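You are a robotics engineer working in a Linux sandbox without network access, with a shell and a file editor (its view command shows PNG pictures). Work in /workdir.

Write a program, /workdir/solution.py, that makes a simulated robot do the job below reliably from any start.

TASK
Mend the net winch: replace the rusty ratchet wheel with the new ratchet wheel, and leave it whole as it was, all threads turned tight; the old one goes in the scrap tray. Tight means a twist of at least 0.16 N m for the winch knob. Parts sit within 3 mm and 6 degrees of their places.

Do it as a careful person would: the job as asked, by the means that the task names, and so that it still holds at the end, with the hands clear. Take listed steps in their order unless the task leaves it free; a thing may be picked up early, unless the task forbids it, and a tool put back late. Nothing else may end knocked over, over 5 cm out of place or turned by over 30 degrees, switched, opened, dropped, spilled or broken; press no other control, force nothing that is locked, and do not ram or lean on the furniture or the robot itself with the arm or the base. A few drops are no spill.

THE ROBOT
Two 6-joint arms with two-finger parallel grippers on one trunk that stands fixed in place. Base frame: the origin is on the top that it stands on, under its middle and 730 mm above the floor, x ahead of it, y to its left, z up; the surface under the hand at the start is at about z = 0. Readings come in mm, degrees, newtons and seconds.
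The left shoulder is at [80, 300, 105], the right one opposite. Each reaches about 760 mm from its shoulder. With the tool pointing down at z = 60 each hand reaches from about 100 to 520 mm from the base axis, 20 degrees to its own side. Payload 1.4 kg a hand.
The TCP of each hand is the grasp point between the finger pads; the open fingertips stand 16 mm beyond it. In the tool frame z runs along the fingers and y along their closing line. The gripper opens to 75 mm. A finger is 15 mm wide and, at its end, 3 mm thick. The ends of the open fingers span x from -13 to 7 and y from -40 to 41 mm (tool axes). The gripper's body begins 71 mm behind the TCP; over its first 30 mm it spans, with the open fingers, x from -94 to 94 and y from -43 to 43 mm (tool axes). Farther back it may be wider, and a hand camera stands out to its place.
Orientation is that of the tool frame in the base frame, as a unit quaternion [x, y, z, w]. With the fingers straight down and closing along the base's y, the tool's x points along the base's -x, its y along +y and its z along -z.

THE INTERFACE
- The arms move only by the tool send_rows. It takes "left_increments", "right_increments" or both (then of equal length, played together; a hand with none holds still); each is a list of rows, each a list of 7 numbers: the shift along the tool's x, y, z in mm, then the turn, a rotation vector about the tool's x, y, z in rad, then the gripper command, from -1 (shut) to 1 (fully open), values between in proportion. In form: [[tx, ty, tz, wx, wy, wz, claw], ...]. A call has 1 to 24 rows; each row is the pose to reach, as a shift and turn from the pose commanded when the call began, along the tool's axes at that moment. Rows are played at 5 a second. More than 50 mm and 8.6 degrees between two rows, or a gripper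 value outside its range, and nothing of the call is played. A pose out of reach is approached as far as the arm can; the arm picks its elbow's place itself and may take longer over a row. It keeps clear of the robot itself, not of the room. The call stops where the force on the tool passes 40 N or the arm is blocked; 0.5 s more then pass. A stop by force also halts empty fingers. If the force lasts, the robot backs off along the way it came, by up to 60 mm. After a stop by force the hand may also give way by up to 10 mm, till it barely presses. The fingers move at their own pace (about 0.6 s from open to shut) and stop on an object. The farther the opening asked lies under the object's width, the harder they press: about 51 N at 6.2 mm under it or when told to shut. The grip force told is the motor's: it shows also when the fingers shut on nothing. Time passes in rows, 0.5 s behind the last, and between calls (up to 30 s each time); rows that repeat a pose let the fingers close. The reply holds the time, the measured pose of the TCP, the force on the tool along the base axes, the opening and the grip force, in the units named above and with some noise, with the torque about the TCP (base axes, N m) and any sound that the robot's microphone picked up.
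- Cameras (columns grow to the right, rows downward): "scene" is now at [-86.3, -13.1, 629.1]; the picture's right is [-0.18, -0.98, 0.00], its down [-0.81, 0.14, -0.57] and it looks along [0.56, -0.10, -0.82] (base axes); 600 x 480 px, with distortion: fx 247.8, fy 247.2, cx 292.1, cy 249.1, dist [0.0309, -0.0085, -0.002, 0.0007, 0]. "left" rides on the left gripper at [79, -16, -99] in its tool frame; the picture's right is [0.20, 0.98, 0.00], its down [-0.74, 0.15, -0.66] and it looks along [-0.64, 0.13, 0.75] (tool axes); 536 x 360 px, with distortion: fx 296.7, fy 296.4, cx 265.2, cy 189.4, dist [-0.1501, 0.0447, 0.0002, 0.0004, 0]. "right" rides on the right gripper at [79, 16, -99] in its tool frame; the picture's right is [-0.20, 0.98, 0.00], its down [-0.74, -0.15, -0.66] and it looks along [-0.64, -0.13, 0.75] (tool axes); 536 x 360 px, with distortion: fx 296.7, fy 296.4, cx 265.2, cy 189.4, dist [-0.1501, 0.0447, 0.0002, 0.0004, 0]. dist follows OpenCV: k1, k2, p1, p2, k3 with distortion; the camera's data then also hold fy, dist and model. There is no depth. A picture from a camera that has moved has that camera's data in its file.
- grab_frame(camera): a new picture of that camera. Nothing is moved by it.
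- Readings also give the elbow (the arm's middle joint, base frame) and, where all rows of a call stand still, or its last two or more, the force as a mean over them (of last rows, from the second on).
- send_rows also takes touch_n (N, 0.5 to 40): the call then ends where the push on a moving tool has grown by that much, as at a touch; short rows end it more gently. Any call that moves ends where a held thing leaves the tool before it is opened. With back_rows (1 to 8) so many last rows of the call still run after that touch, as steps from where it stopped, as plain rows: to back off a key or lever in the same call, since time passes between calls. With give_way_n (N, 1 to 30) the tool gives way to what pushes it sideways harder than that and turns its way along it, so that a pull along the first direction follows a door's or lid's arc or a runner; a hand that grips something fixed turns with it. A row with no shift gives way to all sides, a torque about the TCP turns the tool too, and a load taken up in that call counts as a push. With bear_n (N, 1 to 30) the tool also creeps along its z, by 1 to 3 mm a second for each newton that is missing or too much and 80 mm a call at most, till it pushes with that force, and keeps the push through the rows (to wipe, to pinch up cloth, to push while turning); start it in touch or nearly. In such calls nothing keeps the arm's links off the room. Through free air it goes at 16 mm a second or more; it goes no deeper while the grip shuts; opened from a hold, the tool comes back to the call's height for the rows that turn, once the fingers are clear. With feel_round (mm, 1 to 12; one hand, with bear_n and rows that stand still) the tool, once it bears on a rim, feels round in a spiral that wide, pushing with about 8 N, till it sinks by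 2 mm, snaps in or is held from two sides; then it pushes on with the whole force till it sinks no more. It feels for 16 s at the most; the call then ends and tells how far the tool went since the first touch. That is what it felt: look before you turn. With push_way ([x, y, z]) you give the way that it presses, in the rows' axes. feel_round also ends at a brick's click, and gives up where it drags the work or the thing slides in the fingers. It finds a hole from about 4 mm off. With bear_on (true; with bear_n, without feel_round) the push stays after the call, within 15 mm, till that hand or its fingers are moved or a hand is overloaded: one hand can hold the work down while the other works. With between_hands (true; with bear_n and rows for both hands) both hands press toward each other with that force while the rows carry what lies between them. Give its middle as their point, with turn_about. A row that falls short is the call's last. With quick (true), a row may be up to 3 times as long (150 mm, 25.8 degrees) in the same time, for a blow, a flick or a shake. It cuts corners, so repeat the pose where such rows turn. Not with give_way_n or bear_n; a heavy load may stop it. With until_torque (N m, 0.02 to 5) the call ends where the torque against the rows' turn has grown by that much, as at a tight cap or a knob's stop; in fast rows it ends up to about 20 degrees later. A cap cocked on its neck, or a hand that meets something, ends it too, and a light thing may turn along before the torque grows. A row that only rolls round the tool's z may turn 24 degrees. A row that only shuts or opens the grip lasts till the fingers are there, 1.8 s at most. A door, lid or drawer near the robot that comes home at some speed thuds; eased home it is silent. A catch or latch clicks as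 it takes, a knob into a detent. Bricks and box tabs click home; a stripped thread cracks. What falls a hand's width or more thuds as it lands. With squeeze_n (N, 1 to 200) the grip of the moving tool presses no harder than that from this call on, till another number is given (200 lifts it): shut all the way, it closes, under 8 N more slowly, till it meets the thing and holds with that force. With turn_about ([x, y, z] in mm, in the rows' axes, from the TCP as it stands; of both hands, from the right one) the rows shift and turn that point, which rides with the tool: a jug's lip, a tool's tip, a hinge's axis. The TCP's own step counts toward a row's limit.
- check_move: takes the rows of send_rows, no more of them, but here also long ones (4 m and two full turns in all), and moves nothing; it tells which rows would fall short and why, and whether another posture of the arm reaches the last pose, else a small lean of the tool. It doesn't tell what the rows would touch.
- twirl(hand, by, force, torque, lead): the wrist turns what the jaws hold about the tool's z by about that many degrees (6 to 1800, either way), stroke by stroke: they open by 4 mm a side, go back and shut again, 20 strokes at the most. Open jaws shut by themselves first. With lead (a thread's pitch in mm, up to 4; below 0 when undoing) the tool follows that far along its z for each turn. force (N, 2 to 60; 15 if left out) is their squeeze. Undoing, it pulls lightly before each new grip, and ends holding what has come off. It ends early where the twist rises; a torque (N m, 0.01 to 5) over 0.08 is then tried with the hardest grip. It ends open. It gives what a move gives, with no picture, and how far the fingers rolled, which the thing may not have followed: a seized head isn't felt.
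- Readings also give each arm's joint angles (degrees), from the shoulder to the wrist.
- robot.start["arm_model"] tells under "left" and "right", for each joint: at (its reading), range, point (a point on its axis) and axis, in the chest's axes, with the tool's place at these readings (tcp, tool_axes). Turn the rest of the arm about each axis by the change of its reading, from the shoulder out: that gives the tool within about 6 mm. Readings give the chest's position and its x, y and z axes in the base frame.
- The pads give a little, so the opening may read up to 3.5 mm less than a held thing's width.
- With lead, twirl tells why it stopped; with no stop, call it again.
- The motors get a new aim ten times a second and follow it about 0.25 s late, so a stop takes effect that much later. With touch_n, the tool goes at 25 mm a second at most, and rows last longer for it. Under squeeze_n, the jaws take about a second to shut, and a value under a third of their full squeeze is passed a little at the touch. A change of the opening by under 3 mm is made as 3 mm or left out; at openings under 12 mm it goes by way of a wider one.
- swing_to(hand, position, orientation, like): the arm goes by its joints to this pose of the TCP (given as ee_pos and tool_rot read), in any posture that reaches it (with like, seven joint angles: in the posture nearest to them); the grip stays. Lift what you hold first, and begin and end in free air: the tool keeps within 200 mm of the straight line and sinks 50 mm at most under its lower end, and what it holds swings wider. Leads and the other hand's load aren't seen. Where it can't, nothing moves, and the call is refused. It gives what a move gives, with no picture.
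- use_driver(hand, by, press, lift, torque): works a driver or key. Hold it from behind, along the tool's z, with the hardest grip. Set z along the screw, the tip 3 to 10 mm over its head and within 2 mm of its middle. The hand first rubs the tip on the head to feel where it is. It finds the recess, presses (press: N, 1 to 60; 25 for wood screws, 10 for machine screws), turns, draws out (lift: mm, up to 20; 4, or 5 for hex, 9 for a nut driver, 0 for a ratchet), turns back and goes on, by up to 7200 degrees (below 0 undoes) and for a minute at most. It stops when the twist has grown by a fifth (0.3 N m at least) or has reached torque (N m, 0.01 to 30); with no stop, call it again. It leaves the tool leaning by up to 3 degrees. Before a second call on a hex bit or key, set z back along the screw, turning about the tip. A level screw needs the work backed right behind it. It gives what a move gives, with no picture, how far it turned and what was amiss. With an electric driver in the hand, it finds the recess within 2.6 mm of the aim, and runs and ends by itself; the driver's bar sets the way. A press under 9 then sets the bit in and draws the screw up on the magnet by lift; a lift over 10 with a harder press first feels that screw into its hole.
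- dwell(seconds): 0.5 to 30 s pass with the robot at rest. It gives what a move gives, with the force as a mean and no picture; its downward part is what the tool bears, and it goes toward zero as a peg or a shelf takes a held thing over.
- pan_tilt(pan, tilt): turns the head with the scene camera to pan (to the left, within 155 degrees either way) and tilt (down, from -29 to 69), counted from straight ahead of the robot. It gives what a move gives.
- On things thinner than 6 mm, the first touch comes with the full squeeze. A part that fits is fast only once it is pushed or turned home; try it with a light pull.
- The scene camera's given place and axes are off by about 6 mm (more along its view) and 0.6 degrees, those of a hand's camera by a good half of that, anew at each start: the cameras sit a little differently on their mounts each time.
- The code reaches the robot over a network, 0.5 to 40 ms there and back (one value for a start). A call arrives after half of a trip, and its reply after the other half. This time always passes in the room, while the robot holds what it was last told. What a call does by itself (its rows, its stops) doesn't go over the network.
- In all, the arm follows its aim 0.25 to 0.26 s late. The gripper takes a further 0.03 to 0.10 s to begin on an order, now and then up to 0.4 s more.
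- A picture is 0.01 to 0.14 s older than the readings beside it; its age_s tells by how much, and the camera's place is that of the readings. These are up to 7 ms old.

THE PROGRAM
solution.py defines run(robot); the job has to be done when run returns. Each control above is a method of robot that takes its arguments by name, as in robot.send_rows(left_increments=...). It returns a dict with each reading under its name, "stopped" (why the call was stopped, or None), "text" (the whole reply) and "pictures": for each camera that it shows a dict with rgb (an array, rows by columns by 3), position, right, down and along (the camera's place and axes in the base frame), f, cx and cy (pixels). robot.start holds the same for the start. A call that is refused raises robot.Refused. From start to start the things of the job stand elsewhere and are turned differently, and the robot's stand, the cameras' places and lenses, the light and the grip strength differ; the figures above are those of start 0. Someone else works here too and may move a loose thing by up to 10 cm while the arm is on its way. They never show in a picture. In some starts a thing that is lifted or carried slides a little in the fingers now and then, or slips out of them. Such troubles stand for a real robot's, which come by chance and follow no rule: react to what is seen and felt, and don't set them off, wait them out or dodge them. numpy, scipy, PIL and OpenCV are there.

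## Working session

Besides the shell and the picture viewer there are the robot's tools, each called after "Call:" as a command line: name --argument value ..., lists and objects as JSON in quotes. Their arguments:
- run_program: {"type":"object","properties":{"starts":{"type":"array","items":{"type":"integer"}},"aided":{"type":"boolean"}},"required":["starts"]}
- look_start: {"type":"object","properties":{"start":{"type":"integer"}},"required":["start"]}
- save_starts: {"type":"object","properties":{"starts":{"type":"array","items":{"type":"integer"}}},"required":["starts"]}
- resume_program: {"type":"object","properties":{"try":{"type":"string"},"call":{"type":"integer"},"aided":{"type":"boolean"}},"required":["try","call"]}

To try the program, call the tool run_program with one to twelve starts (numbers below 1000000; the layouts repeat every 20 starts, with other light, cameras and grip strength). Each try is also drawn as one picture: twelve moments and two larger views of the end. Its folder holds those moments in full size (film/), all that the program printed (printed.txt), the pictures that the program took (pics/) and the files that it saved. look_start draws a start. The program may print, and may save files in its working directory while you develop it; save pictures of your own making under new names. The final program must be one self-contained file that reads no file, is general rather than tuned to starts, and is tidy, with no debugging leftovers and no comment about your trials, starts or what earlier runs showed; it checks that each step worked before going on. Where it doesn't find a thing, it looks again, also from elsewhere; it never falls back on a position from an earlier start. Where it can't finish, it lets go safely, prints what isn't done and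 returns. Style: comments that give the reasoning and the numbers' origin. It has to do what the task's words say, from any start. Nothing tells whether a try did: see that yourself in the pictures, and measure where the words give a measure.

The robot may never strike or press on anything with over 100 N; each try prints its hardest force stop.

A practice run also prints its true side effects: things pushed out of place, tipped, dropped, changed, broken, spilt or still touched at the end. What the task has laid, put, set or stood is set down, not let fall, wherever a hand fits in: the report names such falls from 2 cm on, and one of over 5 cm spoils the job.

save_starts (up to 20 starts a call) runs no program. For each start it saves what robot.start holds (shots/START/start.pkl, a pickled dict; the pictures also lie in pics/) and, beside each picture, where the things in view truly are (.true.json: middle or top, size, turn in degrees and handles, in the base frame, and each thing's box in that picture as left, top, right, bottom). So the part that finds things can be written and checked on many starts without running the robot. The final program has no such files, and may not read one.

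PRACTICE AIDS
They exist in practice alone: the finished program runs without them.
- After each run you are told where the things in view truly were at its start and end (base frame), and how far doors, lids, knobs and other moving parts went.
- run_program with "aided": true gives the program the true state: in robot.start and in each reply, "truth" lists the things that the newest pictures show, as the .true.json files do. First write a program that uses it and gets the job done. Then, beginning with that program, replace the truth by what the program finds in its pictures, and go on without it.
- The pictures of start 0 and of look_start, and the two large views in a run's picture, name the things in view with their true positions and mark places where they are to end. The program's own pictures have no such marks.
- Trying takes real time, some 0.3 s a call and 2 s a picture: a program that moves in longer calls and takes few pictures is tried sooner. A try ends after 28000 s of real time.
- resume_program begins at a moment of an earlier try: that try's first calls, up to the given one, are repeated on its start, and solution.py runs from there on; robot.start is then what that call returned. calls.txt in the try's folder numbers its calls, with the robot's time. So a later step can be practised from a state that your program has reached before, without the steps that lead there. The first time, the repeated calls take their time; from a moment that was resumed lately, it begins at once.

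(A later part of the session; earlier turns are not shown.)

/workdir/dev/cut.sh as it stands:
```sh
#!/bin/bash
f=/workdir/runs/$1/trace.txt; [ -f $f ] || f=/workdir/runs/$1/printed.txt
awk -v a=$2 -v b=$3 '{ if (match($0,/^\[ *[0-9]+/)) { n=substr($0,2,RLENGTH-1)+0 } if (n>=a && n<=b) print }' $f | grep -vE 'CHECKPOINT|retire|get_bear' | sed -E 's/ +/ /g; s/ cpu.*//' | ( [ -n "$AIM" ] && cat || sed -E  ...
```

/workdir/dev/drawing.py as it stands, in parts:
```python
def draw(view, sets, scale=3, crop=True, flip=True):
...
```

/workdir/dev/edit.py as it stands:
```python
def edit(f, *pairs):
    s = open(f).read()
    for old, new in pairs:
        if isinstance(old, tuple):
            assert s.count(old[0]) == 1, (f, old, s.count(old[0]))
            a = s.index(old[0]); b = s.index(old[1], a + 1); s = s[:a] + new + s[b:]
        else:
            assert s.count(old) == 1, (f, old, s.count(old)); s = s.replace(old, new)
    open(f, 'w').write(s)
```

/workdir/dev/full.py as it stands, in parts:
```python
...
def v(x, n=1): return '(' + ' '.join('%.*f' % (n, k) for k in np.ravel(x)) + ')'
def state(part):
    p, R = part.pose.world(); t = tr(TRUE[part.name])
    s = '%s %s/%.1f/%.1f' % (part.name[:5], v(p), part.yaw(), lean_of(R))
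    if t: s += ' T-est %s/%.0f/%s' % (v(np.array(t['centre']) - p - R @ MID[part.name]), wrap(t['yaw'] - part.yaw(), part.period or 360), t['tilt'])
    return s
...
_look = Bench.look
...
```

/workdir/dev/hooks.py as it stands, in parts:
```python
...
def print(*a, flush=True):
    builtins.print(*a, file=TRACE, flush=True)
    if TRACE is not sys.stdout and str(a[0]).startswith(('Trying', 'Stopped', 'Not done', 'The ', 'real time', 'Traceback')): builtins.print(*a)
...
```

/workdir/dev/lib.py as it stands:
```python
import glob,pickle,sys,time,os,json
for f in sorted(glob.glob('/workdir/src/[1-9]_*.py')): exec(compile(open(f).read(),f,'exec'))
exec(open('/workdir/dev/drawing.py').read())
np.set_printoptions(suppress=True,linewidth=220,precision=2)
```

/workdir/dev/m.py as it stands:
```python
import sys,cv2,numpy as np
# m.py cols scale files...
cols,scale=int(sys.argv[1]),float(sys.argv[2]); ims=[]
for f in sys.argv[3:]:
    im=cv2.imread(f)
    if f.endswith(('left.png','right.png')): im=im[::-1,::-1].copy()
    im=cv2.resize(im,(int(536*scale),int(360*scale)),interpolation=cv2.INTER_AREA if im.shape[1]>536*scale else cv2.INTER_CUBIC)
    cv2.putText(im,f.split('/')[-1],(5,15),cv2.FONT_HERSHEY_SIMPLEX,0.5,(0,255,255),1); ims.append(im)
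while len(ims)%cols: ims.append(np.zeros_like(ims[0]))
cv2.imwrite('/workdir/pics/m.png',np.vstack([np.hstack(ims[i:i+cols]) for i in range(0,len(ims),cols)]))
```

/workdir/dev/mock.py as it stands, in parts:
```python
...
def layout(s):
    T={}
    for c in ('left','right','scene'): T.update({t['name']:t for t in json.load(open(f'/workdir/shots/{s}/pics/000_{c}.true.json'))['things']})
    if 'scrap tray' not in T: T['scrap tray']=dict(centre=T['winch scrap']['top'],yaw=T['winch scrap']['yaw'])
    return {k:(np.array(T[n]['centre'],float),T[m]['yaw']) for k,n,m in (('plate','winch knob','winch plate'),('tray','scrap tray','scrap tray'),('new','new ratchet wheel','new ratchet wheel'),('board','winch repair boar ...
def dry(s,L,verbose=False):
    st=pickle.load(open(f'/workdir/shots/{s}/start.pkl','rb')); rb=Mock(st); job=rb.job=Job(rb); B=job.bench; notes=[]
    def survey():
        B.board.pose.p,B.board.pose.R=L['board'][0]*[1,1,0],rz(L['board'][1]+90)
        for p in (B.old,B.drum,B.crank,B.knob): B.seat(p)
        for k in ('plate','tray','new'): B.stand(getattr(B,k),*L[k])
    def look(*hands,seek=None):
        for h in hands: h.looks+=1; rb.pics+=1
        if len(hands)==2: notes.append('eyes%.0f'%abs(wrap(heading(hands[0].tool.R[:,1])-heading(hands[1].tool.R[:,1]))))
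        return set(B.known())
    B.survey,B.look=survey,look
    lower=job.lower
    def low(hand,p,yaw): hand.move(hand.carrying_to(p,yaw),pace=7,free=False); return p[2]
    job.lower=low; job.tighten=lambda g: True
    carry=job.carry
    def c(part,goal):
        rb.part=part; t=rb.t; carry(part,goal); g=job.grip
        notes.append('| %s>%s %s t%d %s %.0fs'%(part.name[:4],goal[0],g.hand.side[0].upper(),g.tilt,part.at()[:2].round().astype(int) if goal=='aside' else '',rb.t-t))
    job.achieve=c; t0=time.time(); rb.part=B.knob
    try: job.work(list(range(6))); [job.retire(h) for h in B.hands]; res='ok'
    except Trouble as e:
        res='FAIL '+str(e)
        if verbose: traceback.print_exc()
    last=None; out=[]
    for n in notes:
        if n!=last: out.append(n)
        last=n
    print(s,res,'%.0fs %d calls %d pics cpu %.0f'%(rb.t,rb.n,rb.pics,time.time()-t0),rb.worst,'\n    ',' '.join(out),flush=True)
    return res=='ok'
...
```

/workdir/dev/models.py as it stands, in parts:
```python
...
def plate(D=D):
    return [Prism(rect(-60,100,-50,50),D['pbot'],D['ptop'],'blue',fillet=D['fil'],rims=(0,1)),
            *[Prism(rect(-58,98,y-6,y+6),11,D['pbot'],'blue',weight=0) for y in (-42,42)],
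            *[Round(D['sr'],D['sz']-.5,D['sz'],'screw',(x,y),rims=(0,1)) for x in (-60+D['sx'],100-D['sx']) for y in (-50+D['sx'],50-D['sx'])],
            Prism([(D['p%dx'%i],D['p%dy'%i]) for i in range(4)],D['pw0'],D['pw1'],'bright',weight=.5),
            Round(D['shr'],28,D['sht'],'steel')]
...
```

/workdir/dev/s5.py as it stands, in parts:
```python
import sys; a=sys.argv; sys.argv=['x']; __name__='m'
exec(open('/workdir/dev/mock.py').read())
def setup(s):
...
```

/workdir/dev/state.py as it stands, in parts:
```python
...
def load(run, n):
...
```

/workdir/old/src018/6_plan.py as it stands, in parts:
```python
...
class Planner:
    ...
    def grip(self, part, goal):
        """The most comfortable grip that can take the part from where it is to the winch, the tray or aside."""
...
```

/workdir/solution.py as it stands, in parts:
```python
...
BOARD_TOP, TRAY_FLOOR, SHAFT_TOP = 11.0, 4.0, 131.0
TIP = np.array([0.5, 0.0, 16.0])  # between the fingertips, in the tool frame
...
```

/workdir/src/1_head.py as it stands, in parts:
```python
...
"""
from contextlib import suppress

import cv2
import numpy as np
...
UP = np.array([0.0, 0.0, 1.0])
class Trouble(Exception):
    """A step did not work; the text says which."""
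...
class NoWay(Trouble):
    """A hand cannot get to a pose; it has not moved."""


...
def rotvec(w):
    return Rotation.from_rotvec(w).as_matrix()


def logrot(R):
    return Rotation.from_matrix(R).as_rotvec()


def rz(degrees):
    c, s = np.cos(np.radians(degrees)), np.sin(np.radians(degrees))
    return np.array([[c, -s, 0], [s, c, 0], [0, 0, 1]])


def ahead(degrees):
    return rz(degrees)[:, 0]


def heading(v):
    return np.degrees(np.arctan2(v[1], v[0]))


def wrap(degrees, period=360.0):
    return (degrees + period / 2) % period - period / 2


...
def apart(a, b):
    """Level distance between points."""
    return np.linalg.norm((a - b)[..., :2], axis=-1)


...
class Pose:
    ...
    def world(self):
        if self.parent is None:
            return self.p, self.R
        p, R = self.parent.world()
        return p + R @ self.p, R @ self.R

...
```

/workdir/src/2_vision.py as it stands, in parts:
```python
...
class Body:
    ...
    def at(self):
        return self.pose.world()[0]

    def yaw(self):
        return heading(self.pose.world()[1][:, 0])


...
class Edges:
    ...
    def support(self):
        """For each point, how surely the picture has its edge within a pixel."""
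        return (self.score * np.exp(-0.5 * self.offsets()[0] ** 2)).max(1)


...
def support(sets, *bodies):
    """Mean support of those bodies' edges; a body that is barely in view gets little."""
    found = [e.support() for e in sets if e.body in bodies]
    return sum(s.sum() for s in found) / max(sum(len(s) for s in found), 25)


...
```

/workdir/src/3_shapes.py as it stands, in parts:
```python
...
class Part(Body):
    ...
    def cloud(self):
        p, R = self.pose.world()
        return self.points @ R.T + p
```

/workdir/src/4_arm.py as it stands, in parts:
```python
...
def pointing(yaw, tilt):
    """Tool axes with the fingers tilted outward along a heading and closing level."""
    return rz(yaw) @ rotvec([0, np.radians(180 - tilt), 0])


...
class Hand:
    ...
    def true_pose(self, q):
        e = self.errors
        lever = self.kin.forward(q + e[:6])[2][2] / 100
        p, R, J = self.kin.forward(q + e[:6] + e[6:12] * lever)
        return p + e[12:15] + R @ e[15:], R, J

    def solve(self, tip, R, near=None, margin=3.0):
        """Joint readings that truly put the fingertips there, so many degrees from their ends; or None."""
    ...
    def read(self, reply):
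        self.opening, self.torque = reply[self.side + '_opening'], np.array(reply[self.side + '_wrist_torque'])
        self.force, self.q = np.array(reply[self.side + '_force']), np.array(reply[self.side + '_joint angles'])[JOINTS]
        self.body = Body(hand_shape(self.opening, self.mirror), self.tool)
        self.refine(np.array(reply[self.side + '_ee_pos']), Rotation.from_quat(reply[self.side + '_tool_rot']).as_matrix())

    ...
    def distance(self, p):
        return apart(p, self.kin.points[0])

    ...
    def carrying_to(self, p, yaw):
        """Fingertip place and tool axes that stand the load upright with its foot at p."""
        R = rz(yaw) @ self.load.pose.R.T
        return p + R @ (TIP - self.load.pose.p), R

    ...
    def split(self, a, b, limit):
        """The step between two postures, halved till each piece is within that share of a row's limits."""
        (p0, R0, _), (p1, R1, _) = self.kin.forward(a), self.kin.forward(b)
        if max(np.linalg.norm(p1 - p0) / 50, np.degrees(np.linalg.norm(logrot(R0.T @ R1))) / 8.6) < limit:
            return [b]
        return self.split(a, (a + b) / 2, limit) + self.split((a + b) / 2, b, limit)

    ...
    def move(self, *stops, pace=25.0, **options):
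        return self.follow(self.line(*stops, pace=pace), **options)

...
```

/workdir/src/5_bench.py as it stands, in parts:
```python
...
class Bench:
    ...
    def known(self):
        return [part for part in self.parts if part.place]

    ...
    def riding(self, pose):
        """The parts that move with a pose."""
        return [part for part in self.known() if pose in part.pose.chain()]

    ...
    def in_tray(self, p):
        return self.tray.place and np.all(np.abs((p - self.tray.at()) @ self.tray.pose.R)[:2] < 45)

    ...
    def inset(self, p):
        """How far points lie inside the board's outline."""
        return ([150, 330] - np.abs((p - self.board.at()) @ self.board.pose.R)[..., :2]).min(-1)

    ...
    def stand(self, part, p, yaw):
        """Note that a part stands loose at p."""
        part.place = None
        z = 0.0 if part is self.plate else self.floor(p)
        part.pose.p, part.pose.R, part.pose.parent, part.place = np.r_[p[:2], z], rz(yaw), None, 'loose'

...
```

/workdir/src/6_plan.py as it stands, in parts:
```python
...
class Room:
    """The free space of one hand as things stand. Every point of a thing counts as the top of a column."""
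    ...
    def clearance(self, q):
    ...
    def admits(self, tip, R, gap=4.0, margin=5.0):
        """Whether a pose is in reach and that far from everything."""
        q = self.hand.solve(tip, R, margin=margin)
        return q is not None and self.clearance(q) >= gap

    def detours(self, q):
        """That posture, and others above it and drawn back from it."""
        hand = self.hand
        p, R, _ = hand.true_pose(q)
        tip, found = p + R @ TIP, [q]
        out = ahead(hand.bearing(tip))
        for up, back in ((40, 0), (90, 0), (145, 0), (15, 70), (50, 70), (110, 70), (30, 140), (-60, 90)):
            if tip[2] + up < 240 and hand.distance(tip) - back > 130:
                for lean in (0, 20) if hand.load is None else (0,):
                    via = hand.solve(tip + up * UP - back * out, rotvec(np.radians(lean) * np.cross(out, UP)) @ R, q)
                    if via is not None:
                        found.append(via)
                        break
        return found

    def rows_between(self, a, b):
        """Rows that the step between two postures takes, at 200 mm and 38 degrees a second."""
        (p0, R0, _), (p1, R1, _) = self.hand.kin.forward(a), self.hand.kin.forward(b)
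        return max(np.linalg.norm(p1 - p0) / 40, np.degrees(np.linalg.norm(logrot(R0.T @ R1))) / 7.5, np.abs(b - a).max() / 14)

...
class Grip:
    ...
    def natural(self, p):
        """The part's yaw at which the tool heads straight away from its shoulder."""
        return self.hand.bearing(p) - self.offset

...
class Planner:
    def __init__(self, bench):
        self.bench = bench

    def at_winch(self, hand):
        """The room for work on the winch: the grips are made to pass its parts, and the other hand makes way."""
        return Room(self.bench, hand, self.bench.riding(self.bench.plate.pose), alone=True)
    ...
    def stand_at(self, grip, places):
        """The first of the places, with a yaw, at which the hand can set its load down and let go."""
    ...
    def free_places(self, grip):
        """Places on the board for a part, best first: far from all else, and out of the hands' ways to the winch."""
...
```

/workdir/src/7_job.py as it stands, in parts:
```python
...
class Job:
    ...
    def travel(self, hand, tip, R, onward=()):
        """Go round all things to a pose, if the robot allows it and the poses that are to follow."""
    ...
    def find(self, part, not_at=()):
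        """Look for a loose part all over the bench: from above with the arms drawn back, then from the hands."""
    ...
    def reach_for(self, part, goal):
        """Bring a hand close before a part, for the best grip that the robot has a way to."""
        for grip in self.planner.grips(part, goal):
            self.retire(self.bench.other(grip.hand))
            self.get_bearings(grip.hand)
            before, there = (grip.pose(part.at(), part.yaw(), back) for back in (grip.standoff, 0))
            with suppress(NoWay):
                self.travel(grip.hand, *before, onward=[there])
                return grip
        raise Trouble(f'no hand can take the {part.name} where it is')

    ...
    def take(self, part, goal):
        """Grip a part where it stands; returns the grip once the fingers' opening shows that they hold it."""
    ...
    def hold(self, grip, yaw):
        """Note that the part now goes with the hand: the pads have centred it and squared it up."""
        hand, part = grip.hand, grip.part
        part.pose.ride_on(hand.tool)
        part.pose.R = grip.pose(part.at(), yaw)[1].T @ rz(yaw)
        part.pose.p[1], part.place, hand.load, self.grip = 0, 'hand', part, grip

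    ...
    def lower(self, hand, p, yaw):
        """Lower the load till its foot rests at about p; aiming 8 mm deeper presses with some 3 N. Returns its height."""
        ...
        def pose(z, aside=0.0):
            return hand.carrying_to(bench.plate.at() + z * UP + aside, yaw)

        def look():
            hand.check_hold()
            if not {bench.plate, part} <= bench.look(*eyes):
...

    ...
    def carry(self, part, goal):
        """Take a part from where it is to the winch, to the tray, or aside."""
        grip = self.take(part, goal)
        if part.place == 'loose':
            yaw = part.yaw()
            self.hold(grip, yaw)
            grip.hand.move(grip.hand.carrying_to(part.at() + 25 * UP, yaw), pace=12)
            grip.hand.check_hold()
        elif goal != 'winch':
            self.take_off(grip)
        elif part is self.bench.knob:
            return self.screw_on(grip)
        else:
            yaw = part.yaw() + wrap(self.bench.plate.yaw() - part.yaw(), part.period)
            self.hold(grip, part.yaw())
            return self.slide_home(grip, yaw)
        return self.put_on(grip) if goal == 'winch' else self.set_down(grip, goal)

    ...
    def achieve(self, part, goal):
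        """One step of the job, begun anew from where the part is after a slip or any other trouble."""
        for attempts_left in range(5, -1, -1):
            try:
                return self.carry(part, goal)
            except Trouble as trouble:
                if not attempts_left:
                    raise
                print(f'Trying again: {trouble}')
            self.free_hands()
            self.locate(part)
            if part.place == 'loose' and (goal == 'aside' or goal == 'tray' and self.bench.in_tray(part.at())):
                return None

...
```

```bash
cd /workdir; python3 - <<'EOF'
exec(open('dev/edit.py').read())
edit('dev/mock.py',
("def dry(s,L,verbose=False):", "def dry(s,L,verbose=False,victim=None,rng=None):"),
("""        for h in hands: h.looks+=1; rb.pics+=1
""", """        for h in hands: h.looks+=1; rb.pics+=1
        if victim and seek is getattr(B,victim) and not moved and seek.place=='loose' and (rb.goal=='winch' or victim=='tray'):
            p0=seek.at()
            for _ in range(200):
                B.stand(seek,p0+rng.uniform(60,100)*ahead(rng.uniform(0,360)),seek.yaw())
                mine=np.vstack([b.cloud() for b in B.riding(seek.pose)]); rest=np.vstack([b.cloud() for b in B.known() if b not in B.riding(seek.pose) and b.place!='hand'])
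                if cdist(mine[:,:2],rest[:,:2]).min()>15 and B.inset(seek.at())>seek.radius*0.5 and not (victim!='tray' and B.in_tray(seek.at())): break
            else: B.stand(seek,p0,seek.yaw())
            moved.append(seek.at()); notes.append('MOVED %s yaw %.0f'%(seek.at()[:2].round(),seek.yaw()))
"""),
("B=job.bench; notes=[]", "B=job.bench; notes=[]; moved=[]"),
("rb.part=part; t=rb.t;", "rb.part=part; rb.goal=goal; t=rb.t;"),
("    print(s,res,", "    if victim and res=='ok' and rb.worst[0]>-2: return True\n    print(s,victim,res,"),
)
EOF
cat > dev/mc.py <<'EOF'
exec(open('/workdir/dev/mock.py').read().split("if __name__")[0])
rng=np.random.default_rng(int(sys.argv[1]))
for victim in sys.argv[2:]:
    print(victim, sum(dry(s,layout(s),victim=victim,rng=rng) for s in range(20)), 'of 20')
EOF
(python3 dev/mc.py 1 new drum > /tmp/mc1.txt 2>&1 &  python3 dev/mc.py 2 knob tray > /tmp/mc2.txt 2>&1; wait); cat /tmp/mc1.txt /tmp/mc2.txt | cut -c1-250
```

```text
new 20 of 20
6 drum ok 292s 125 calls 52 pics cpu 4 (-3.4, 74, 'left', 'drum', 'c>carry>take>move>follow>') 
     | knob>a L t18 [218   1] 99s | drum>a L t36 [438 141] 14s | rust>t L t27  15s eyes84 | new >w R t27  31s MOVED [426.  67.] yaw -23 eyes73 | drum>w L t36  34s eyes91 | knob>w L t18  96s
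15 drum FAIL no hand can take the knob where it is 202s 95 calls 35 pics cpu 6 (9.0, 34, 'right', 'knob', 'carry>set_do>low>move>follow>') 
     | knob>a R t12 [ 402 -345] 98s | drum>a L t36 [389  35] 18s | rust>t L t33  16s eyes55 | new >w R t27  31s MOVED [407. -43.] yaw -63 eyes53 | drum>w R t36  39s
drum 19 of 20
knob 20 of 20
4 tray FAIL the left hand has no free way to [216. 267.  72.] 124s 52 calls 16 pics cpu 2 (9.0, 35, 'left', 'knob', 'carry>set_do>low>move>follow>') 
     | knob>a L t12 [452 133] 99s | drum>a L t36 [430 253] 14s MOVED [213. 266.] yaw -89
15 tray FAIL the left hand has no free way to [178. 188.  73.] 127s 53 calls 17 pics cpu 2 (9.0, 34, 'right', 'knob', 'carry>set_do>low>move>follow>') 
     | knob>a R t12 [ 402 -345] 98s | drum>a L t36 [389  35] 18s MOVED [175. 189.] yaw -91
tray 18 of 20
```

```bash
cd /workdir; sed -n '/    def set_down/,/off the shaft and onto it/p' src/7_job.py; sed -n '/    def grips/,/    def free_places/p' src/6_plan.py
```

```text
    def set_down(self, grip, goal):
        """Carry the load to the tray or to a free place on the board, and stand it there."""
        bench, hand, part = self.bench, grip.hand, grip.part
        for _ in range(5):
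            if goal == 'tray':
                places, before = [bench.tray.at() + TRAY_FLOOR * UP], bench.tray.at()
            else:
                places = self.planner.free_places(grip)
            p, yaw = self.planner.stand_at(grip, places)
            self.travel(hand, *hand.carrying_to(p + (45 if goal == 'tray' else 20) * UP, yaw))
            if goal != 'tray':
                break
            if bench.tray not in bench.look(hand, seek=bench.tray):
                self.find(bench.tray)
            elif apart(bench.tray.at(), before) < 30:
                p = bench.tray.at() + TRAY_FLOOR * UP
                hand.move(hand.carrying_to(p + 32 * UP, yaw))
                break
        else:
            raise Trouble('the tray cannot be approached')
        self.lower(hand, p, yaw)
        p = part.at()
        self.let_go(hand)
        bench.stand(part, p, yaw)
        if part not in bench.look(hand, seek=part) or goal == 'tray' and not bench.in_tray(part.at()):
            raise Slipped(f'the {part.name} does not stand where it was put')

    # ------------------------------------------------------------ off the shaft and onto it
    def grips(self, part, goal):
        """The grips that can take the part from where it is to the winch, the tray or aside; the easiest first."""
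        bench, foot, options = self.bench, part.at(), []
        end = (bench.tray if goal == 'tray' else bench.plate).at()
        for hand in bench.hands:
            straight = hand.bearing(foot) - part.yaw()
            # Wheels by the flats of the hub; the drum with the crank pointing out between the fingers.
            offsets = {90: np.arange(0, 360, 90), 360: np.arange(-36, 37, 12), 0: straight + np.arange(-90, 91, 30)}
            for offset in offsets[part.period]:
                for rank, tilt in enumerate(part.tilts):
                    cost = abs(wrap(offset - straight)) / 40 + rank / 2 + (hand.distance(foot) + hand.distance(end)) / 100
                    cost += part.period == 360 and abs(offset) > 30
                    if abs(wrap(offset - straight)) < 115:
                        options.append((cost, Grip(hand, part, offset, tilt, spare=20)))
                        options.append((cost + 1.5, Grip(hand, part, offset, tilt)))
        for _, grip in sorted(options, key=lambda option: option[0]):
            hand = grip.hand
            if 'winch' in (part.place, goal) and self.seat_yaws(grip) is None:
                continue
            if goal == 'tray' and hand.solve(*grip.pose(end + 60 * UP, grip.natural(end))) is None:
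                continue
            room = Room(bench, hand, bench.riding(part.pose), alone=True)
            if part.place == 'winch' or all(room.admits(*grip.pose(foot, part.yaw(), back))
                                            for back in np.linspace(grip.standoff, 0, 3)):
                yield grip

    def stand_at(self, grip, places):
        """The first of the places, with a yaw, at which the hand can set its load down and let go."""
        hand, room, empty = grip.hand, Room(self.bench, grip.hand, alone=True), Room(self.bench, grip.hand, alone=True)
        empty.load = empty.load[:0]
        for p in places:
            for turn in (0, -25, 25, -50, 50):
                yaw = grip.natural(p) + turn
                tip, R = hand.carrying_to(p, yaw)
                if all(room.admits(tip + away, R, gap=7) for away in (0, 45 * UP)) and empty.admits(tip - 60 * R[:, 2], R, gap=10):
                    return p, yaw
        raise Trouble(f'there is no room to set the {grip.part.name} down')

    def free_places(self, grip):
```

```bash
cd /workdir; python3 - <<'EOF'
exec(open('dev/edit.py').read())
edit('src/6_plan.py',
 (('''    def stand_at(self, grip, places):''', '''    def free_places'''), '''    def stands(self, grip, places):
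        """Those of the places, each with a yaw, at which the hand can set its load down and let go."""
        hand, room, empty = grip.hand, *(Room(self.bench, grip.hand, alone=True) for _ in range(2))
        empty.load = empty.load[:0]
        for p in places:
            for turn in (0, -25, 25, -50, 50, -75, 75):
                yaw = grip.natural(p) + turn
                tip, R = hand.carrying_to(p, yaw)
                if (all(room.admits(tip + away, R, gap=7) for away in (0, 45 * UP))
                        and empty.admits(tip - 60 * R[:, 2], R, gap=10)):
                    yield p, yaw

'''),
 ('''                    cost += part.period == 360 and abs(offset) > 30
''', '''                    cost += (part.period == 360 and abs(offset) > 30) + 3 * self.setbacks.count(hand)
'''),
 ('''        self.bench = bench

    def at_winch''', '''        self.bench = bench
        self.setbacks = []  # the hands that have failed at the present step: the other one gets its turn

    def at_winch'''))
edit('src/7_job.py',
 (('''    def set_down(self, grip, goal):''', '''        self.lower(hand, p, yaw)
        p = part.at()'''), '''    def bring_over(self, grip, places, height):
        """Carry the load to that height over the first place where it can be stood; returns the place and yaw."""
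        hand = grip.hand
        for p, yaw in islice(self.planner.stands(grip, places), 15):
            with suppress(NoWay):
                self.travel(hand, *hand.carrying_to(p + height * UP, yaw), onward=[hand.carrying_to(p, yaw)])
                return p, yaw
        raise Trouble(f'there is no room to set the {grip.part.name} down')

    def bring_to_tray(self, grip):
        """Carry the load to just over the tray's rim, once a look from close by shows the tray there."""
        bench, hand, tray = self.bench, grip.hand, self.bench.tray
        for _ in range(5):
            p, yaw = self.bring_over(grip, [tray.at() + TRAY_FLOOR * UP], 45)
            if tray not in bench.look(hand, seek=tray):
                self.find(tray)
            elif apart(tray.at(), p) < 30:
                p = tray.at() + TRAY_FLOOR * UP
                hand.move(hand.carrying_to(p + 32 * UP, yaw))
                return p, yaw
        raise Trouble('the tray cannot be approached')

    def set_down(self, grip, goal):
        """Carry the load to the tray or to a free place on the board, and stand it there."""
        bench, hand, part = self.bench, grip.hand, grip.part
        p, yaw = self.bring_to_tray(grip) if goal == 'tray' else self.bring_over(grip, self.planner.free_places(grip), 20)
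'''),
 ('''                self.travel(grip.hand, *before, onward=[there])
                return grip''', '''                self.travel(grip.hand, *before, onward=[there])
                self.grip = grip
                return grip'''),
 ('''part.pose.p[1], part.place, hand.load, self.grip = 0, 'hand', part, grip''', '''part.pose.p[1], part.place, hand.load = 0, 'hand', part'''),
 ('''        for attempts_left in range(5, -1, -1):
''', '''        self.planner.setbacks, self.grip = [], None
        for attempts_left in range(5, -1, -1):
'''),
 ('''                print(f'Trying again: {trouble}')
''', '''                print(f'Trying again: {trouble}')
                if self.grip and not isinstance(trouble, Slipped):
                    self.planner.setbacks.append(self.grip.hand)
'''))
edit('src/1_head.py', ('from contextlib import suppress\n', 'from contextlib import suppress\nfrom itertools import islice\n'))
EOF
cat > dev/x3.py <<'EOF'
exec(open('/workdir/dev/mock.py').read().split("if __name__")[0])
_w = Room.way_to
def way_to(self, goal, onward=()):
    r = _w(self, goal, onward)
    if r is None:
        h = self.hand; p, R, _ = h.true_pose(goal)
        print('no way', h.side, h.tip().round(), '->', (p + R @ TIP).round(), 'clear', round(self.clearance(h.q), 1), round(self.clearance(goal), 1), len(self.detours(h.q)), len(self.detours(goal)))
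    return r
Room.way_to = way_to
class Fixed:
    def __init__(s, d, a): s.v = [d, a]; s.k = 0
    def uniform(s, a, b): s.k += 1; return s.v[(s.k - 1) % 2]
d = np.array([407 - 389., -43 - 35])
dry(15, layout(15), victim='drum', rng=Fixed(np.linalg.norm(d), heading(d)))
EOF
python3 dev/x3.py | cut -c1-220 | head -20
```

```text
no way right [ 313. -119.  103.] -> [ 395. -344.   56.] clear 9.7 34.2 2 9
no way right [ 313. -119.  103.] -> [ 392. -344.   56.] clear 9.7 34.4 2 9
no way right [ 313. -119.  103.] -> [ 396. -348.   56.] clear 9.7 27.4 2 9
no way right [ 313. -119.  103.] -> [ 389. -343.   55.] clear 9.7 34.1 2 9
no way right [ 313. -119.  103.] -> [ 393. -349.   56.] clear 9.7 34.4 2 9
no way right [ 313. -119.  103.] -> [ 395. -344.   56.] clear 9.7 34.2 2 9
no way right [ 313. -119.  103.] -> [ 385. -343.   53.] clear 9.7 29.7 2 9
no way right [ 313. -119.  103.] -> [ 389. -350.   55.] clear 9.7 34.1 2 9
no way right [ 313. -119.  103.] -> [ 392. -344.   56.] clear 9.7 34.4 2 9
no way right [ 313. -119.  103.] -> [ 396. -354.   56.] clear 9.7 22.2 2 9
no way right [ 313. -119.  103.] -> [ 396. -348.   56.] clear 9.7 27.4 2 9
no way right [ 313. -119.  103.] -> [ 387. -352.   53.] clear 9.7 33.8 2 9
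no way right [ 313. -119.  103.] -> [ 389. -343.   55.] clear 9.7 34.1 2 9
no way right [ 313. -119.  103.] -> [ 394. -356.   55.] clear 9.7 29.5 2 9
no way right [ 313. -119.  103.] -> [ 393. -349.   56.] clear 9.7 34.4 2 9
no way right [ 313. -119.  103.] -> [ 385. -343.   53.] clear 9.7 29.7 2 9
no way right [ 313. -119.  103.] -> [ 392. -359.   53.] clear 9.7 33.8 2 9
no way right [ 313. -119.  103.] -> [ 389. -350.   55.] clear 9.7 34.1 2 9
no way right [ 313. -119.  103.] -> [ 396. -354.   56.] clear 9.7 22.2 2 9
no way right [ 313. -119.  103.] -> [ 387. -352.   53.] clear 9.7 33.8 2 9
```

```bash
cd /workdir; python3 - <<'EOF'
exec(open('dev/edit.py').read())
edit('src/6_plan.py',
 (('''    def detours(self, q):''', '''    def rows_between'''), '''    def detours(self, q):
        """That posture, and others above it and drawn back from it, turned towards an easy one if need be."""
        hand = self.hand
        p, R, _ = hand.true_pose(q)
        tip, found = p + R @ TIP, [q]
        bearing = hand.bearing(tip)
        # Heading straight out is easiest on the joints; only an empty hand may change its tilt.
        easy = rz(wrap(bearing + 90 - heading(R[:, 1]))) @ R if hand.load else pointing(bearing, 42)
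        steps = (40, 0), (90, 0), (145, 0), (15, 70), (50, 70), (110, 70), (30, 140), (-60, 90)
        for via in [tip + up * UP - back * ahead(bearing) for up, back in steps] + [tip - 60 * R[:, 2]]:
            if via[2] < 240 and hand.distance(via) > 130:
                postures = (hand.solve(via, R @ rotvec(share * logrot(R.T @ easy)), q) for share in (0, 0.3, 0.6, 1))
                found += islice((posture for posture in postures if posture is not None), 1)
        return found

'''))
EOF
python3 dev/x3.py | cut -c1-220 | head; (python3 dev/mc.py 3 new drum tray > /tmp/mc1.txt 2>&1 &  python3 dev/mc.py 2 knob tray drum > /tmp/mc2.txt 2>&1; wait); cat /tmp/mc1.txt /tmp/mc2.txt | cut -c1-250
```

```text
17 new FAIL no hand can take the knob where it is 198s 94 calls 35 pics cpu 4 (0.8, 36, 'left', 'knob', 'c>carry>set_do>let_go>relax>') 
     | knob>a L t12 [449  62] 101s | drum>a L t36 [436 202] 17s | rust>t L t27  15s MOVED [290. -94.] yaw 86 eyes128 | new >w R t27  32s eyes123 | drum>w L t36  33s
new 19 of 20
4 drum ok 294s 136 calls 49 pics cpu 4 (-6.5, 82, 'left', 'drum', 'work>c>carry>move>follow>') 
     | knob>a L t12 [452 133] 99s | drum>a L t36 [430 253] 14s | rust>t L t27  15s eyes85 | new >w R t27  32s MOVED [452. 312.] yaw -32 eyes80 | drum>w L t36  32s eyes99 | knob>w L t12  99s
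17 drum FAIL no hand can take the knob where it is 198s 94 calls 35 pics cpu 5 (-1.6, 82, 'left', 'drum', 'work>c>carry>move>follow>') 
     | knob>a L t12 [449  62] 101s | drum>a L t36 [436 202] 17s | rust>t L t27  15s eyes128 | new >w R t27  31s MOVED [460. 272.] yaw -39 eyes123 | drum>w L t36  34s
drum 19 of 20
17 tray FAIL no hand can take the knob where it is 198s 94 calls 35 pics cpu 5 (0.8, 36, 'left', 'knob', 'c>carry>set_do>let_go>relax>') 
     | knob>a L t12 [449  62] 101s | drum>a L t36 [436 202] 17s MOVED [229. 255.] yaw -93 | rust>t L t27  17s eyes128 | new >w R t27  31s eyes123 | drum>w L t36  32s
tray 19 of 20
17 knob FAIL no hand can take the knob where it is 197s 93 calls 34 pics cpu 4 (0.8, 36, 'left', 'knob', 'c>carry>set_do>let_go>relax>') 
     | knob>a L t12 [449  62] 101s | drum>a L t36 [436 202] 17s | rust>t L t27  15s eyes128 | new >w R t27  31s eyes123 | drum>w L t36  33s
knob 19 of 20
17 tray FAIL no hand can take the knob where it is 198s 94 calls 35 pics cpu 5 (0.8, 36, 'left', 'knob', 'c>carry>set_do>let_go>relax>') 
     | knob>a L t12 [449  62] 101s | drum>a L t36 [436 202] 17s MOVED [334. 281.] yaw -93 | rust>t L t27  16s eyes128 | new >w R t27  31s eyes123 | drum>w L t36  33s
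tray 19 of 20
6 drum ok 289s 124 calls 52 pics cpu 5 (-11.0, 76, 'left', 'drum', 'work>c>carry>move>follow>') 
     | knob>a L t18 [218   1] 99s | drum>a L t36 [438 141] 14s | rust>t L t27  15s eyes84 | new >w R t27  31s MOVED [458. 198.] yaw -23 eyes85 | drum>w L t36  31s eyes91 | knob>w L t18  96s
7 drum ok 298s 136 calls 49 pics cpu 5 (-6.6, 82, 'left', 'drum', 'work>c>carry>move>follow>') 
     | knob>a L t12 [438  48] 99s | drum>a L t36 [426 170] 14s | rust>t L t27  17s eyes126 | new >w R t27  34s MOVED [459. 231.] yaw -44 eyes117 | drum>w L t36  34s eyes107 | knob>w L t12  97s
16 drum ok 289s 119 calls 49 pics cpu 5 (-9.1, 73, 'left', 'drum', 'work>c>carry>move>follow>') 
     | knob>a R t12 [ 405 -179] 92s | drum>a L t36 [441 140] 19s | rust>t L t27  15s eyes134 | new >w R t27  30s MOVED [474.  80.] yaw -47 eyes127 | drum>w L t36  33s eyes105 | knob>w R t12  97s
17 drum FAIL no hand can take the knob where it is 198s 94 calls 35 pics cpu 4 (0.8, 36, 'left', 'knob', 'c>carry>set_do>let_go>relax>') 
     | knob>a L t12 [449  62] 101s | drum>a L t36 [436 202] 17s | rust>t L t27  15s eyes128 | new >w R t27  31s MOVED [431. 277.] yaw -39 eyes123 | drum>w L t36  34s
drum 19 of 20
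```

```bash
cd /workdir; python3 - <<'EOF'
exec(open('dev/edit.py').read())
edit('src/6_plan.py',
 (('''    def stands(self, grip, places):''', '''    def free_places'''), '''    def stands(self, grip, places):
        """Those of the places, each with a yaw, at which the hand can set its load down, let go and come back."""
        hand, room, empty = grip.hand, *(Room(self.bench, grip.hand, alone=True) for _ in range(2))
        empty.load = empty.load[:0]
        options = [(k + turn ** 2 / 150, k, turn) for k in range(len(places)) for turn in range(-90, 91, 30)]
        for _, k, turn in sorted(options):
            yaw = grip.natural(places[k]) + turn
            tip, R = hand.carrying_to(places[k], yaw)
            if (all(room.admits(tip + up * UP, R, gap=7) for up in (0, 45))
                    and all(empty.admits(tip - back * R[:, 2], R, gap=7) for back in (0, 60))):
                yield places[k], yaw

'''))
EOF
(python3 dev/mock.py > /tmp/mc0.txt 2>&1; python3 dev/mc.py 3 new drum > /tmp/mc1.txt 2>&1) &  python3 dev/mc.py 2 knob tray drum > /tmp/mc2.txt 2>&1; wait; grep -v '^ ' /tmp/mc0.txt | cut -c1-70 | paste - -; cat /tmp/mc1.txt /tmp/mc2.txt | cut -c1-250
```

```text
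0 None ok 304s 137 calls 48 pics cpu 5 (8.9, 46, 'left', 'drum', 'carr	1 None ok 300s 134 calls 47 pics cpu 5 (9.0, 34, 'right', 'knob', 'car
2 None ok 280s 116 calls 48 pics cpu 4 (9.0, 25, 'left', 'knob', 'carr	3 None ok 284s 116 calls 48 pics cpu 5 (7.4, 26, 'left', 'knob', 'c>ca
4 None ok 293s 135 calls 48 pics cpu 4 (4.5, 81, 'left', 'drum', 'work	5 None ok 285s 116 calls 48 pics cpu 4 (4.5, 71, 'left', 'drum', 'work
6 None ok 290s 123 calls 51 pics cpu 5 (7.3, 38, 'left', 'drum', 'carr	7 None ok 298s 135 calls 48 pics cpu 4 (9.0, 35, 'left', 'knob', 'carr
8 None ok 299s 125 calls 51 pics cpu 5 (8.8, 40, 'left', 'drum', 'carr	9 None ok 300s 134 calls 47 pics cpu 5 (4.4, 81, 'left', 'drum', 'work
10 None ok 295s 135 calls 48 pics cpu 5 (8.9, 44, 'left', 'drum', 'car	11 None ok 291s 120 calls 50 pics cpu 4 (7.4, 27, 'left', 'knob', 'car
12 None ok 307s 137 calls 48 pics cpu 4 (9.0, 35, 'right', 'knob', 'ca	13 None ok 293s 135 calls 48 pics cpu 4 (9.0, 35, 'left', 'knob', 'car
14 None ok 291s 129 calls 46 pics cpu 4 (8.8, 43, 'right', 'drum', 'ca	15 None ok 296s 134 calls 47 pics cpu 4 (9.0, 34, 'right', 'knob', 'ca
16 None ok 289s 118 calls 48 pics cpu 4 (8.9, 36, 'left', 'drum', 'car	17 None ok 292s 135 calls 48 pics cpu 4 (8.9, 44, 'left', 'drum', 'car
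18 None ok 292s 123 calls 51 pics cpu 4 (8.8, 38, 'left', 'drum', 'car	19 None ok 298s 125 calls 51 pics cpu 5 (6.2, 76, 'left', 'drum', 'wor
new 20 of 20
5 drum ok 285s 117 calls 49 pics cpu 4 (-18.6, 72, 'left', 'drum', 'work>c>carry>move>follow>') 
     | knob>a L t12 [413  82] 92s | drum>a L t36 [411 182] 14s | rust>t L t27  15s eyes126 | new >w R t27  34s MOVED [454. 129.] yaw -7 eyes123 | drum>w L t36  34s eyes107 | knob>w L t12  93s
19 drum FAIL no hand can take the drum where it is 170s 72 calls 28 pics cpu 3 (8.8, 40, 'left', 'drum', 'carry>set_do>low>move>follow>') 
     | knob>a R t18 [ 398 -223] 99s | drum>a L t36 [438 137] 20s | rust>t L t27  15s eyes88 | new >w R t27  31s MOVED [445.  62.] yaw -47
drum 19 of 20
knob 20 of 20
tray 20 of 20
5 drum ok 286s 117 calls 49 pics cpu 4 (-19.5, 72, 'left', 'drum', 'work>c>carry>move>follow>') 
     | knob>a L t12 [413  82] 92s | drum>a L t36 [411 182] 14s | rust>t L t27  15s eyes126 | new >w R t27  34s MOVED [455. 135.] yaw -7 eyes123 | drum>w L t36  34s eyes107 | knob>w L t12  93s
6 drum ok 291s 124 calls 52 pics cpu 4 (-5.0, 76, 'left', 'drum', 'work>c>carry>move>follow>') 
     | knob>a L t18 [218   1] 99s | drum>a L t36 [438 141] 14s | rust>t L t27  15s eyes84 | new >w R t27  31s MOVED [452.  66.] yaw -23 eyes117 | drum>w L t36  33s eyes91 | knob>w L t18  96s
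14 drum ok 291s 130 calls 47 pics cpu 5 (-4.0, 78, 'right', 'drum', 'work>c>carry>move>follow>') 
     | knob>a R t12 [ 411 -309] 98s | drum>a R t36 [ 426 -449] 16s | rust>t R t27  16s eyes96 | new >w R t27  29s MOVED [ 459. -388.] yaw -46 eyes70 | drum>w R t36  33s eyes97 | knob>w R t12  96s
19 drum ok 300s 126 calls 52 pics cpu 5 (-2.0, 77, 'left', 'drum', 'work>c>carry>move>follow>') 
     | knob>a R t18 [ 398 -223] 99s | drum>a L t36 [438 137] 20s | rust>t L t27  15s eyes88 | new >w R t27  31s MOVED [470.  77.] yaw -47 eyes130 | drum>w L t36  32s eyes86 | knob>w R t18  100s
drum 20 of 20
```

```bash
cd /workdir; python3 - <<'EOF'
exec(open('dev/edit.py').read())
edit('src/1_head.py', ('''    """A hand cannot get to a pose; it has not moved."""''', '''    """No hand can get where it should; nothing has been touched."""'''))
edit('src/6_plan.py',
 ('''                for rank, tilt in enumerate(part.tilts):''', '''                for rank, tilt in enumerate(tilts):'''),
 ('''        for hand in bench.hands:
            straight = hand.bearing(foot) - part.yaw()
''', '''        # Only to shift it, a flat part may also be taken steeply, which reaches closer to the shoulder.
        shifting = part.place == 'loose' and goal == 'aside' and part is not bench.drum
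        tilts = (*part.tilts, 10, 0) if shifting else part.tilts
        for hand in bench.hands:
            straight = hand.bearing(foot) - part.yaw()
'''))
edit('src/7_job.py',
 ('''        raise Trouble(f'no hand can take the {part.name} where it is')''', '''        raise NoWay(f'no hand can take the {part.name} where it is')'''),
 ('''        grip = self.take(part, goal)
        if part.place == 'loose':
''', '''        try:
            grip = self.take(part, goal)
        except NoWay:
            if part.place != 'loose' or goal == 'aside':
                raise
            self.carry(part, 'aside')  # to a handier place first
            grip = self.take(part, goal)
        if part.place == 'loose':
'''))
EOF
cat > dev/vreg.py <<'EOF'
# replays recorded looks with the present code: supports, and errors of the parts relative to the plate's
exec(open('/workdir/dev/state.py').read())
snap = lambda *a, **k: None
say = lambda *a: None
rows = []
for d in sorted(glob.glob('/workdir/looks/*')):
    run = os.path.basename(d)
    for f in sorted(glob.glob(d + '/ck_look_*.pkl')):
        n = int(f[-7:-4]); bench, hands, seek = load(run, n)
        dist = [round(float(np.linalg.norm(bench.plate.at() + 60 * UP - h.camera.world()[0]))) for h in hands]
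        seen = _look(bench, *hands, seek=seek)
        bodies = list(dict.fromkeys(e.body for e in LAST))
        rows.append((run, n, seek and seek.name, dist, {b.name: (round(float(support(LAST, b)), 2), b in seen, b.place, bool(b.place == 'loose' and bench.in_tray(b.at()))) for b in bodies}))
pickle.dump(rows, open('/tmp/vreg.pkl', 'wb'))
from collections import defaultdict
S = defaultdict(list)
for run, n, seek, dist, r in rows:
    for k, (s, ok, place, tray) in r.items():
        S[k, 'tray' if tray and k != 'scrap tray' else place].append(s)
        if not ok and (k in (seek, 'winch') or place == 'hand'): builtins.print('unseen', run, n, k, place, s, dist)
for k, s in sorted(S.items(), key=str): builtins.print(k, len(s), np.percentile(s, [0, 5, 25, 50, 95]).round(2))
EOF
time python3 dev/vreg.py 2>&1 | tail -40
```

```text
unseen 018_start11 214 knob loose 0.0 [222]
unseen 018_start15 115 rusty wheel loose 0.2 [464]
unseen 018_start15 292 rusty wheel loose 0.06 [524]
unseen 018_start15 298 rusty wheel loose 0.02 [524]
unseen 018_start15 303 rusty wheel loose 0.0 [284]
unseen 018_start15 306 rusty wheel loose 0.0 [317]
unseen 018_start15 309 rusty wheel loose 0.0 [227]
unseen 018_start15 317 rusty wheel loose 0.0 [412]
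unseen 018_start19 108 new wheel loose 0.03 [288]
unseen 018_start19 114 new wheel loose 0.03 [289]
unseen 018_start19 117 new wheel loose 0.06 [267]
unseen 018_start19 124 new wheel loose 0.01 [292]
('crank', 'winch') 325 [0.27 0.38 0.44 0.46 0.53]
('drum', 'hand') 43 [0.41 0.5  0.64 0.65 0.7 ]
('drum', 'loose') 39 [0.67 0.69 0.73 0.76 0.81]
('drum', 'winch') 248 [0.56 0.62 0.66 0.69 0.75]
('knob', 'hand') 32 [0.53 0.54 0.59 0.64 0.7 ]
('knob', 'loose') 42 [0.   0.61 0.66 0.7  0.82]
('knob', 'winch') 165 [0.07 0.41 0.5  0.55 0.63]
('new wheel', 'hand') 30 [0.37 0.39 0.41 0.44 0.49]
('new wheel', 'loose') 34 [0.01 0.03 0.4  0.42 0.49]
('new wheel', 'winch') 162 [0.11 0.39 0.46 0.47 0.52]
('rusty wheel', 'hand') 25 [0.4  0.45 0.48 0.53 0.65]
('rusty wheel', 'loose') 4 [0. 0. 0. 0. 0.]
('rusty wheel', 'tray') 25 [0.02 0.09 0.36 0.4  0.55]
('rusty wheel', 'winch') 148 [0.35 0.38 0.48 0.59 0.82]
('scrap tray', 'loose') 12 [0.42 0.44 0.49 0.58 0.72]
('winch', 'loose') 362 [0.25 0.45 0.55 0.61 0.81]
real	2m1.723s
user	2m15.126s
sys	0m3.069s
```

```bash
cd /workdir; cat > dev/x2.py <<'EOF'
exec(open('/workdir/dev/state.py').read())
snap = lambda *a, **k: None
rows = pickle.load(open('/tmp/vreg.pkl', 'rb'))
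cases = [(r[0], r[1], r[4]['rusty wheel'][0]) for r in rows if r[4].get('rusty wheel', (0, 0, 0, 0))[3] and r[2] == 'rusty wheel']
print(cases)
files = []
for run, n, s in sorted(cases, key=lambda c: c[2])[:6]:
    bench, hands, seek = load(run, n)
    _look(bench, *hands, seek=seek)
    print(run, n, s, state(bench.old), state(bench.tray))
    files.append('/tmp/%s_%d.png' % (run[4:], n)); cv2.imwrite(files[-1], draw(LAST[0].view, LAST, 2, crop=False, flip=True))
os.system('python3 dev/m.py 3 1 ' + ' '.join(files))
EOF
python3 dev/x2.py 2>&1 | cut -c1-900; dev/cut.sh 018_start15 110 116
```

```text
[('018_start10', 84, 0.52), ('018_start11', 85, 0.41), ('018_start11', 319, 0.38), ('018_start12', 89, 0.41), ('018_start12', 261, 0.36), ('018_start13', 84, 0.56), ('018_start13', 237, 0.46), ('018_start14', 81, 0.65), ('018_start14', 245, 0.36), ('018_start15', 115, 0.2), ('018_start15', 118, 0.31), ('018_start15', 292, 0.06), ('018_start15', 298, 0.02), ('018_start15', 314, 0.26), ('018_start18', 79, 0.52), ('018_start18', 272, 0.45), ('018_start19', 86, 0.42), ('018_start5', 77, 0.43), ('018_start5', 243, 0.39), ('018_start6', 85, 0.37), ('018_start6', 244, 0.34), ('018_start7', 83, 0.43), ('018_start7', 277, 0.4), ('018_start8', 92, 0.4), ('018_start8', 259, 0.41)]
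018_start15 298 0.02 rusty (241.3 159.9 15.0)/-64.4/0.0 T-est (5.7 -4.9 -0.4)/-1/0 scrap (238.0 163.4 11.0)/-1.2/0.0 T-est (2.0 -0.4 0.0)/0/0
018_start15 292 0.06 rusty (241.3 159.9 15.0)/-64.4/0.0 T-est (5.7 -4.9 -0.4)/-1/0 scrap (238.0 163.4 11.0)/-1.2/0.0 T-est (2.0 -0.4 0.0)/0/0
018_start15 115 0.2 rusty (242.7 158.8 15.0)/-62.6/0.0 T-est (4.3 -3.8 -0.4)/-2/0 scrap (238.0 163.4 11.0)/-1.2/0.0 T-est (2.0 -0.4 0.0)/0/0
018_start15 314 0.26 rusty (246.4 153.7 15.0)/-41.4/0.0 T-est (0.6 1.3 -0.4)/-24/0 scrap (238.0 163.4 11.0)/-1.2/0.0 T-est (2.0 -0.4 0.0)/0/0
018_start15 118 0.31 rusty (243.3 157.5 15.0)/-41.5/0.0 T-est (3.7 -2.5 -0.4)/-23/0 scrap (238.0 163.4 11.0)/-1.2/0.0 T-est (2.0 -0.4 0.0)/0/0
018_start6 244 0.34 rusty (309.0 223.3 15.0)/48.4/0.0 T-est (-12.0 1.7 -0.4)/25/0 scrap (302.6 222.9 11.0)/91.3/0.0 T-est (-16.6 3.1 0.0)/-1/0
[110 186s] . travel l tip (233.6 164.0 71.1) F (3 -1 -1) T (0.04 0.06 -0.07) o 21.8 rusty (231.5 167.9 58.4)/-62.6/0.2 T-est (1.5 -3.8 -2.8)/-1/1
[111 186s] LOOK l d(-1.1 0.2 0.3) r(-0.0 0.7 0.2) winch:0.30 rusty:0.40 scrap:0.56
[111 186s] winch (325.5 -139.1 0.0)/75.5/0.0 T-est (-9.5 -33.3 -0.0)/-170/0
[111 186s] rusty (230.1 168.1 59.1)/-62.1/0.2 T-est (3.9 -4.1 -3.5)/-2/1
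[111 186s] scrap (238.0 163.4 11.0)/-1.2/0.0 T-est (2.0 -0.4 0.0)/0/0
[112 188s] . move l tip (238.4 159.3 54.9) F (2 1 -0) T (0.02 0.10 -0.03) o 21.8 rusty (235.9 163.4 42.5)/-62.6/1.0 T-est (4.9 -4.3 -2.9)/-1/1
[112 188s] lower left (238.0 163.4 15.0) -62.6
[113 190s] . move l tip (244.7 155.1 28.5) F (-1 1 11) T (0.36 0.31 -0.05) o 21.8 rusty (242.7 158.8 16.0)/-63.1/1.2 T-est (3.5 -4.0 -1.4)/-2/0
[113 190s] let_go left
[114 191s] . relax l tip (245.0 155.3 28.9) F (0 -1 1) T (0.02 0.05 -0.02) o 75.0 
[115 192s] . move l tip (231.2 186.3 78.5) F (-0 -2 -3) T (0.03 -0.08 0.10) o 75.0 
[116 192s] LOOK l d(-1.5 -1.7 0.5) r(-0.4 -0.2 -0.5) winch:0.29 ~rusty:0.09
[116 192s] winch (325.5 -139.1 -0.0)/75.5/0.0 T-est (-9.6 -33.3 0.0)/-170/0
[116 192s] rusty (242.7 158.8 15.0)/-62.6/0.0 T-est (4.3 -3.8 -0.4)/-2/0
[116 192s] !! set_down Slipped the rusty wheel does not stand where it was put
[116 192s] !! carry Slipped the rusty wheel does not stand where it was put
Trying again: the rusty wheel does not stand where it was put
[116 192s] free_hands
[116 192s] locate rusty wheel
[116 192s] watch left (242.7 158.8 15.0) 90
[116 192s] travel left (171.5 213.8 150.0) .
```

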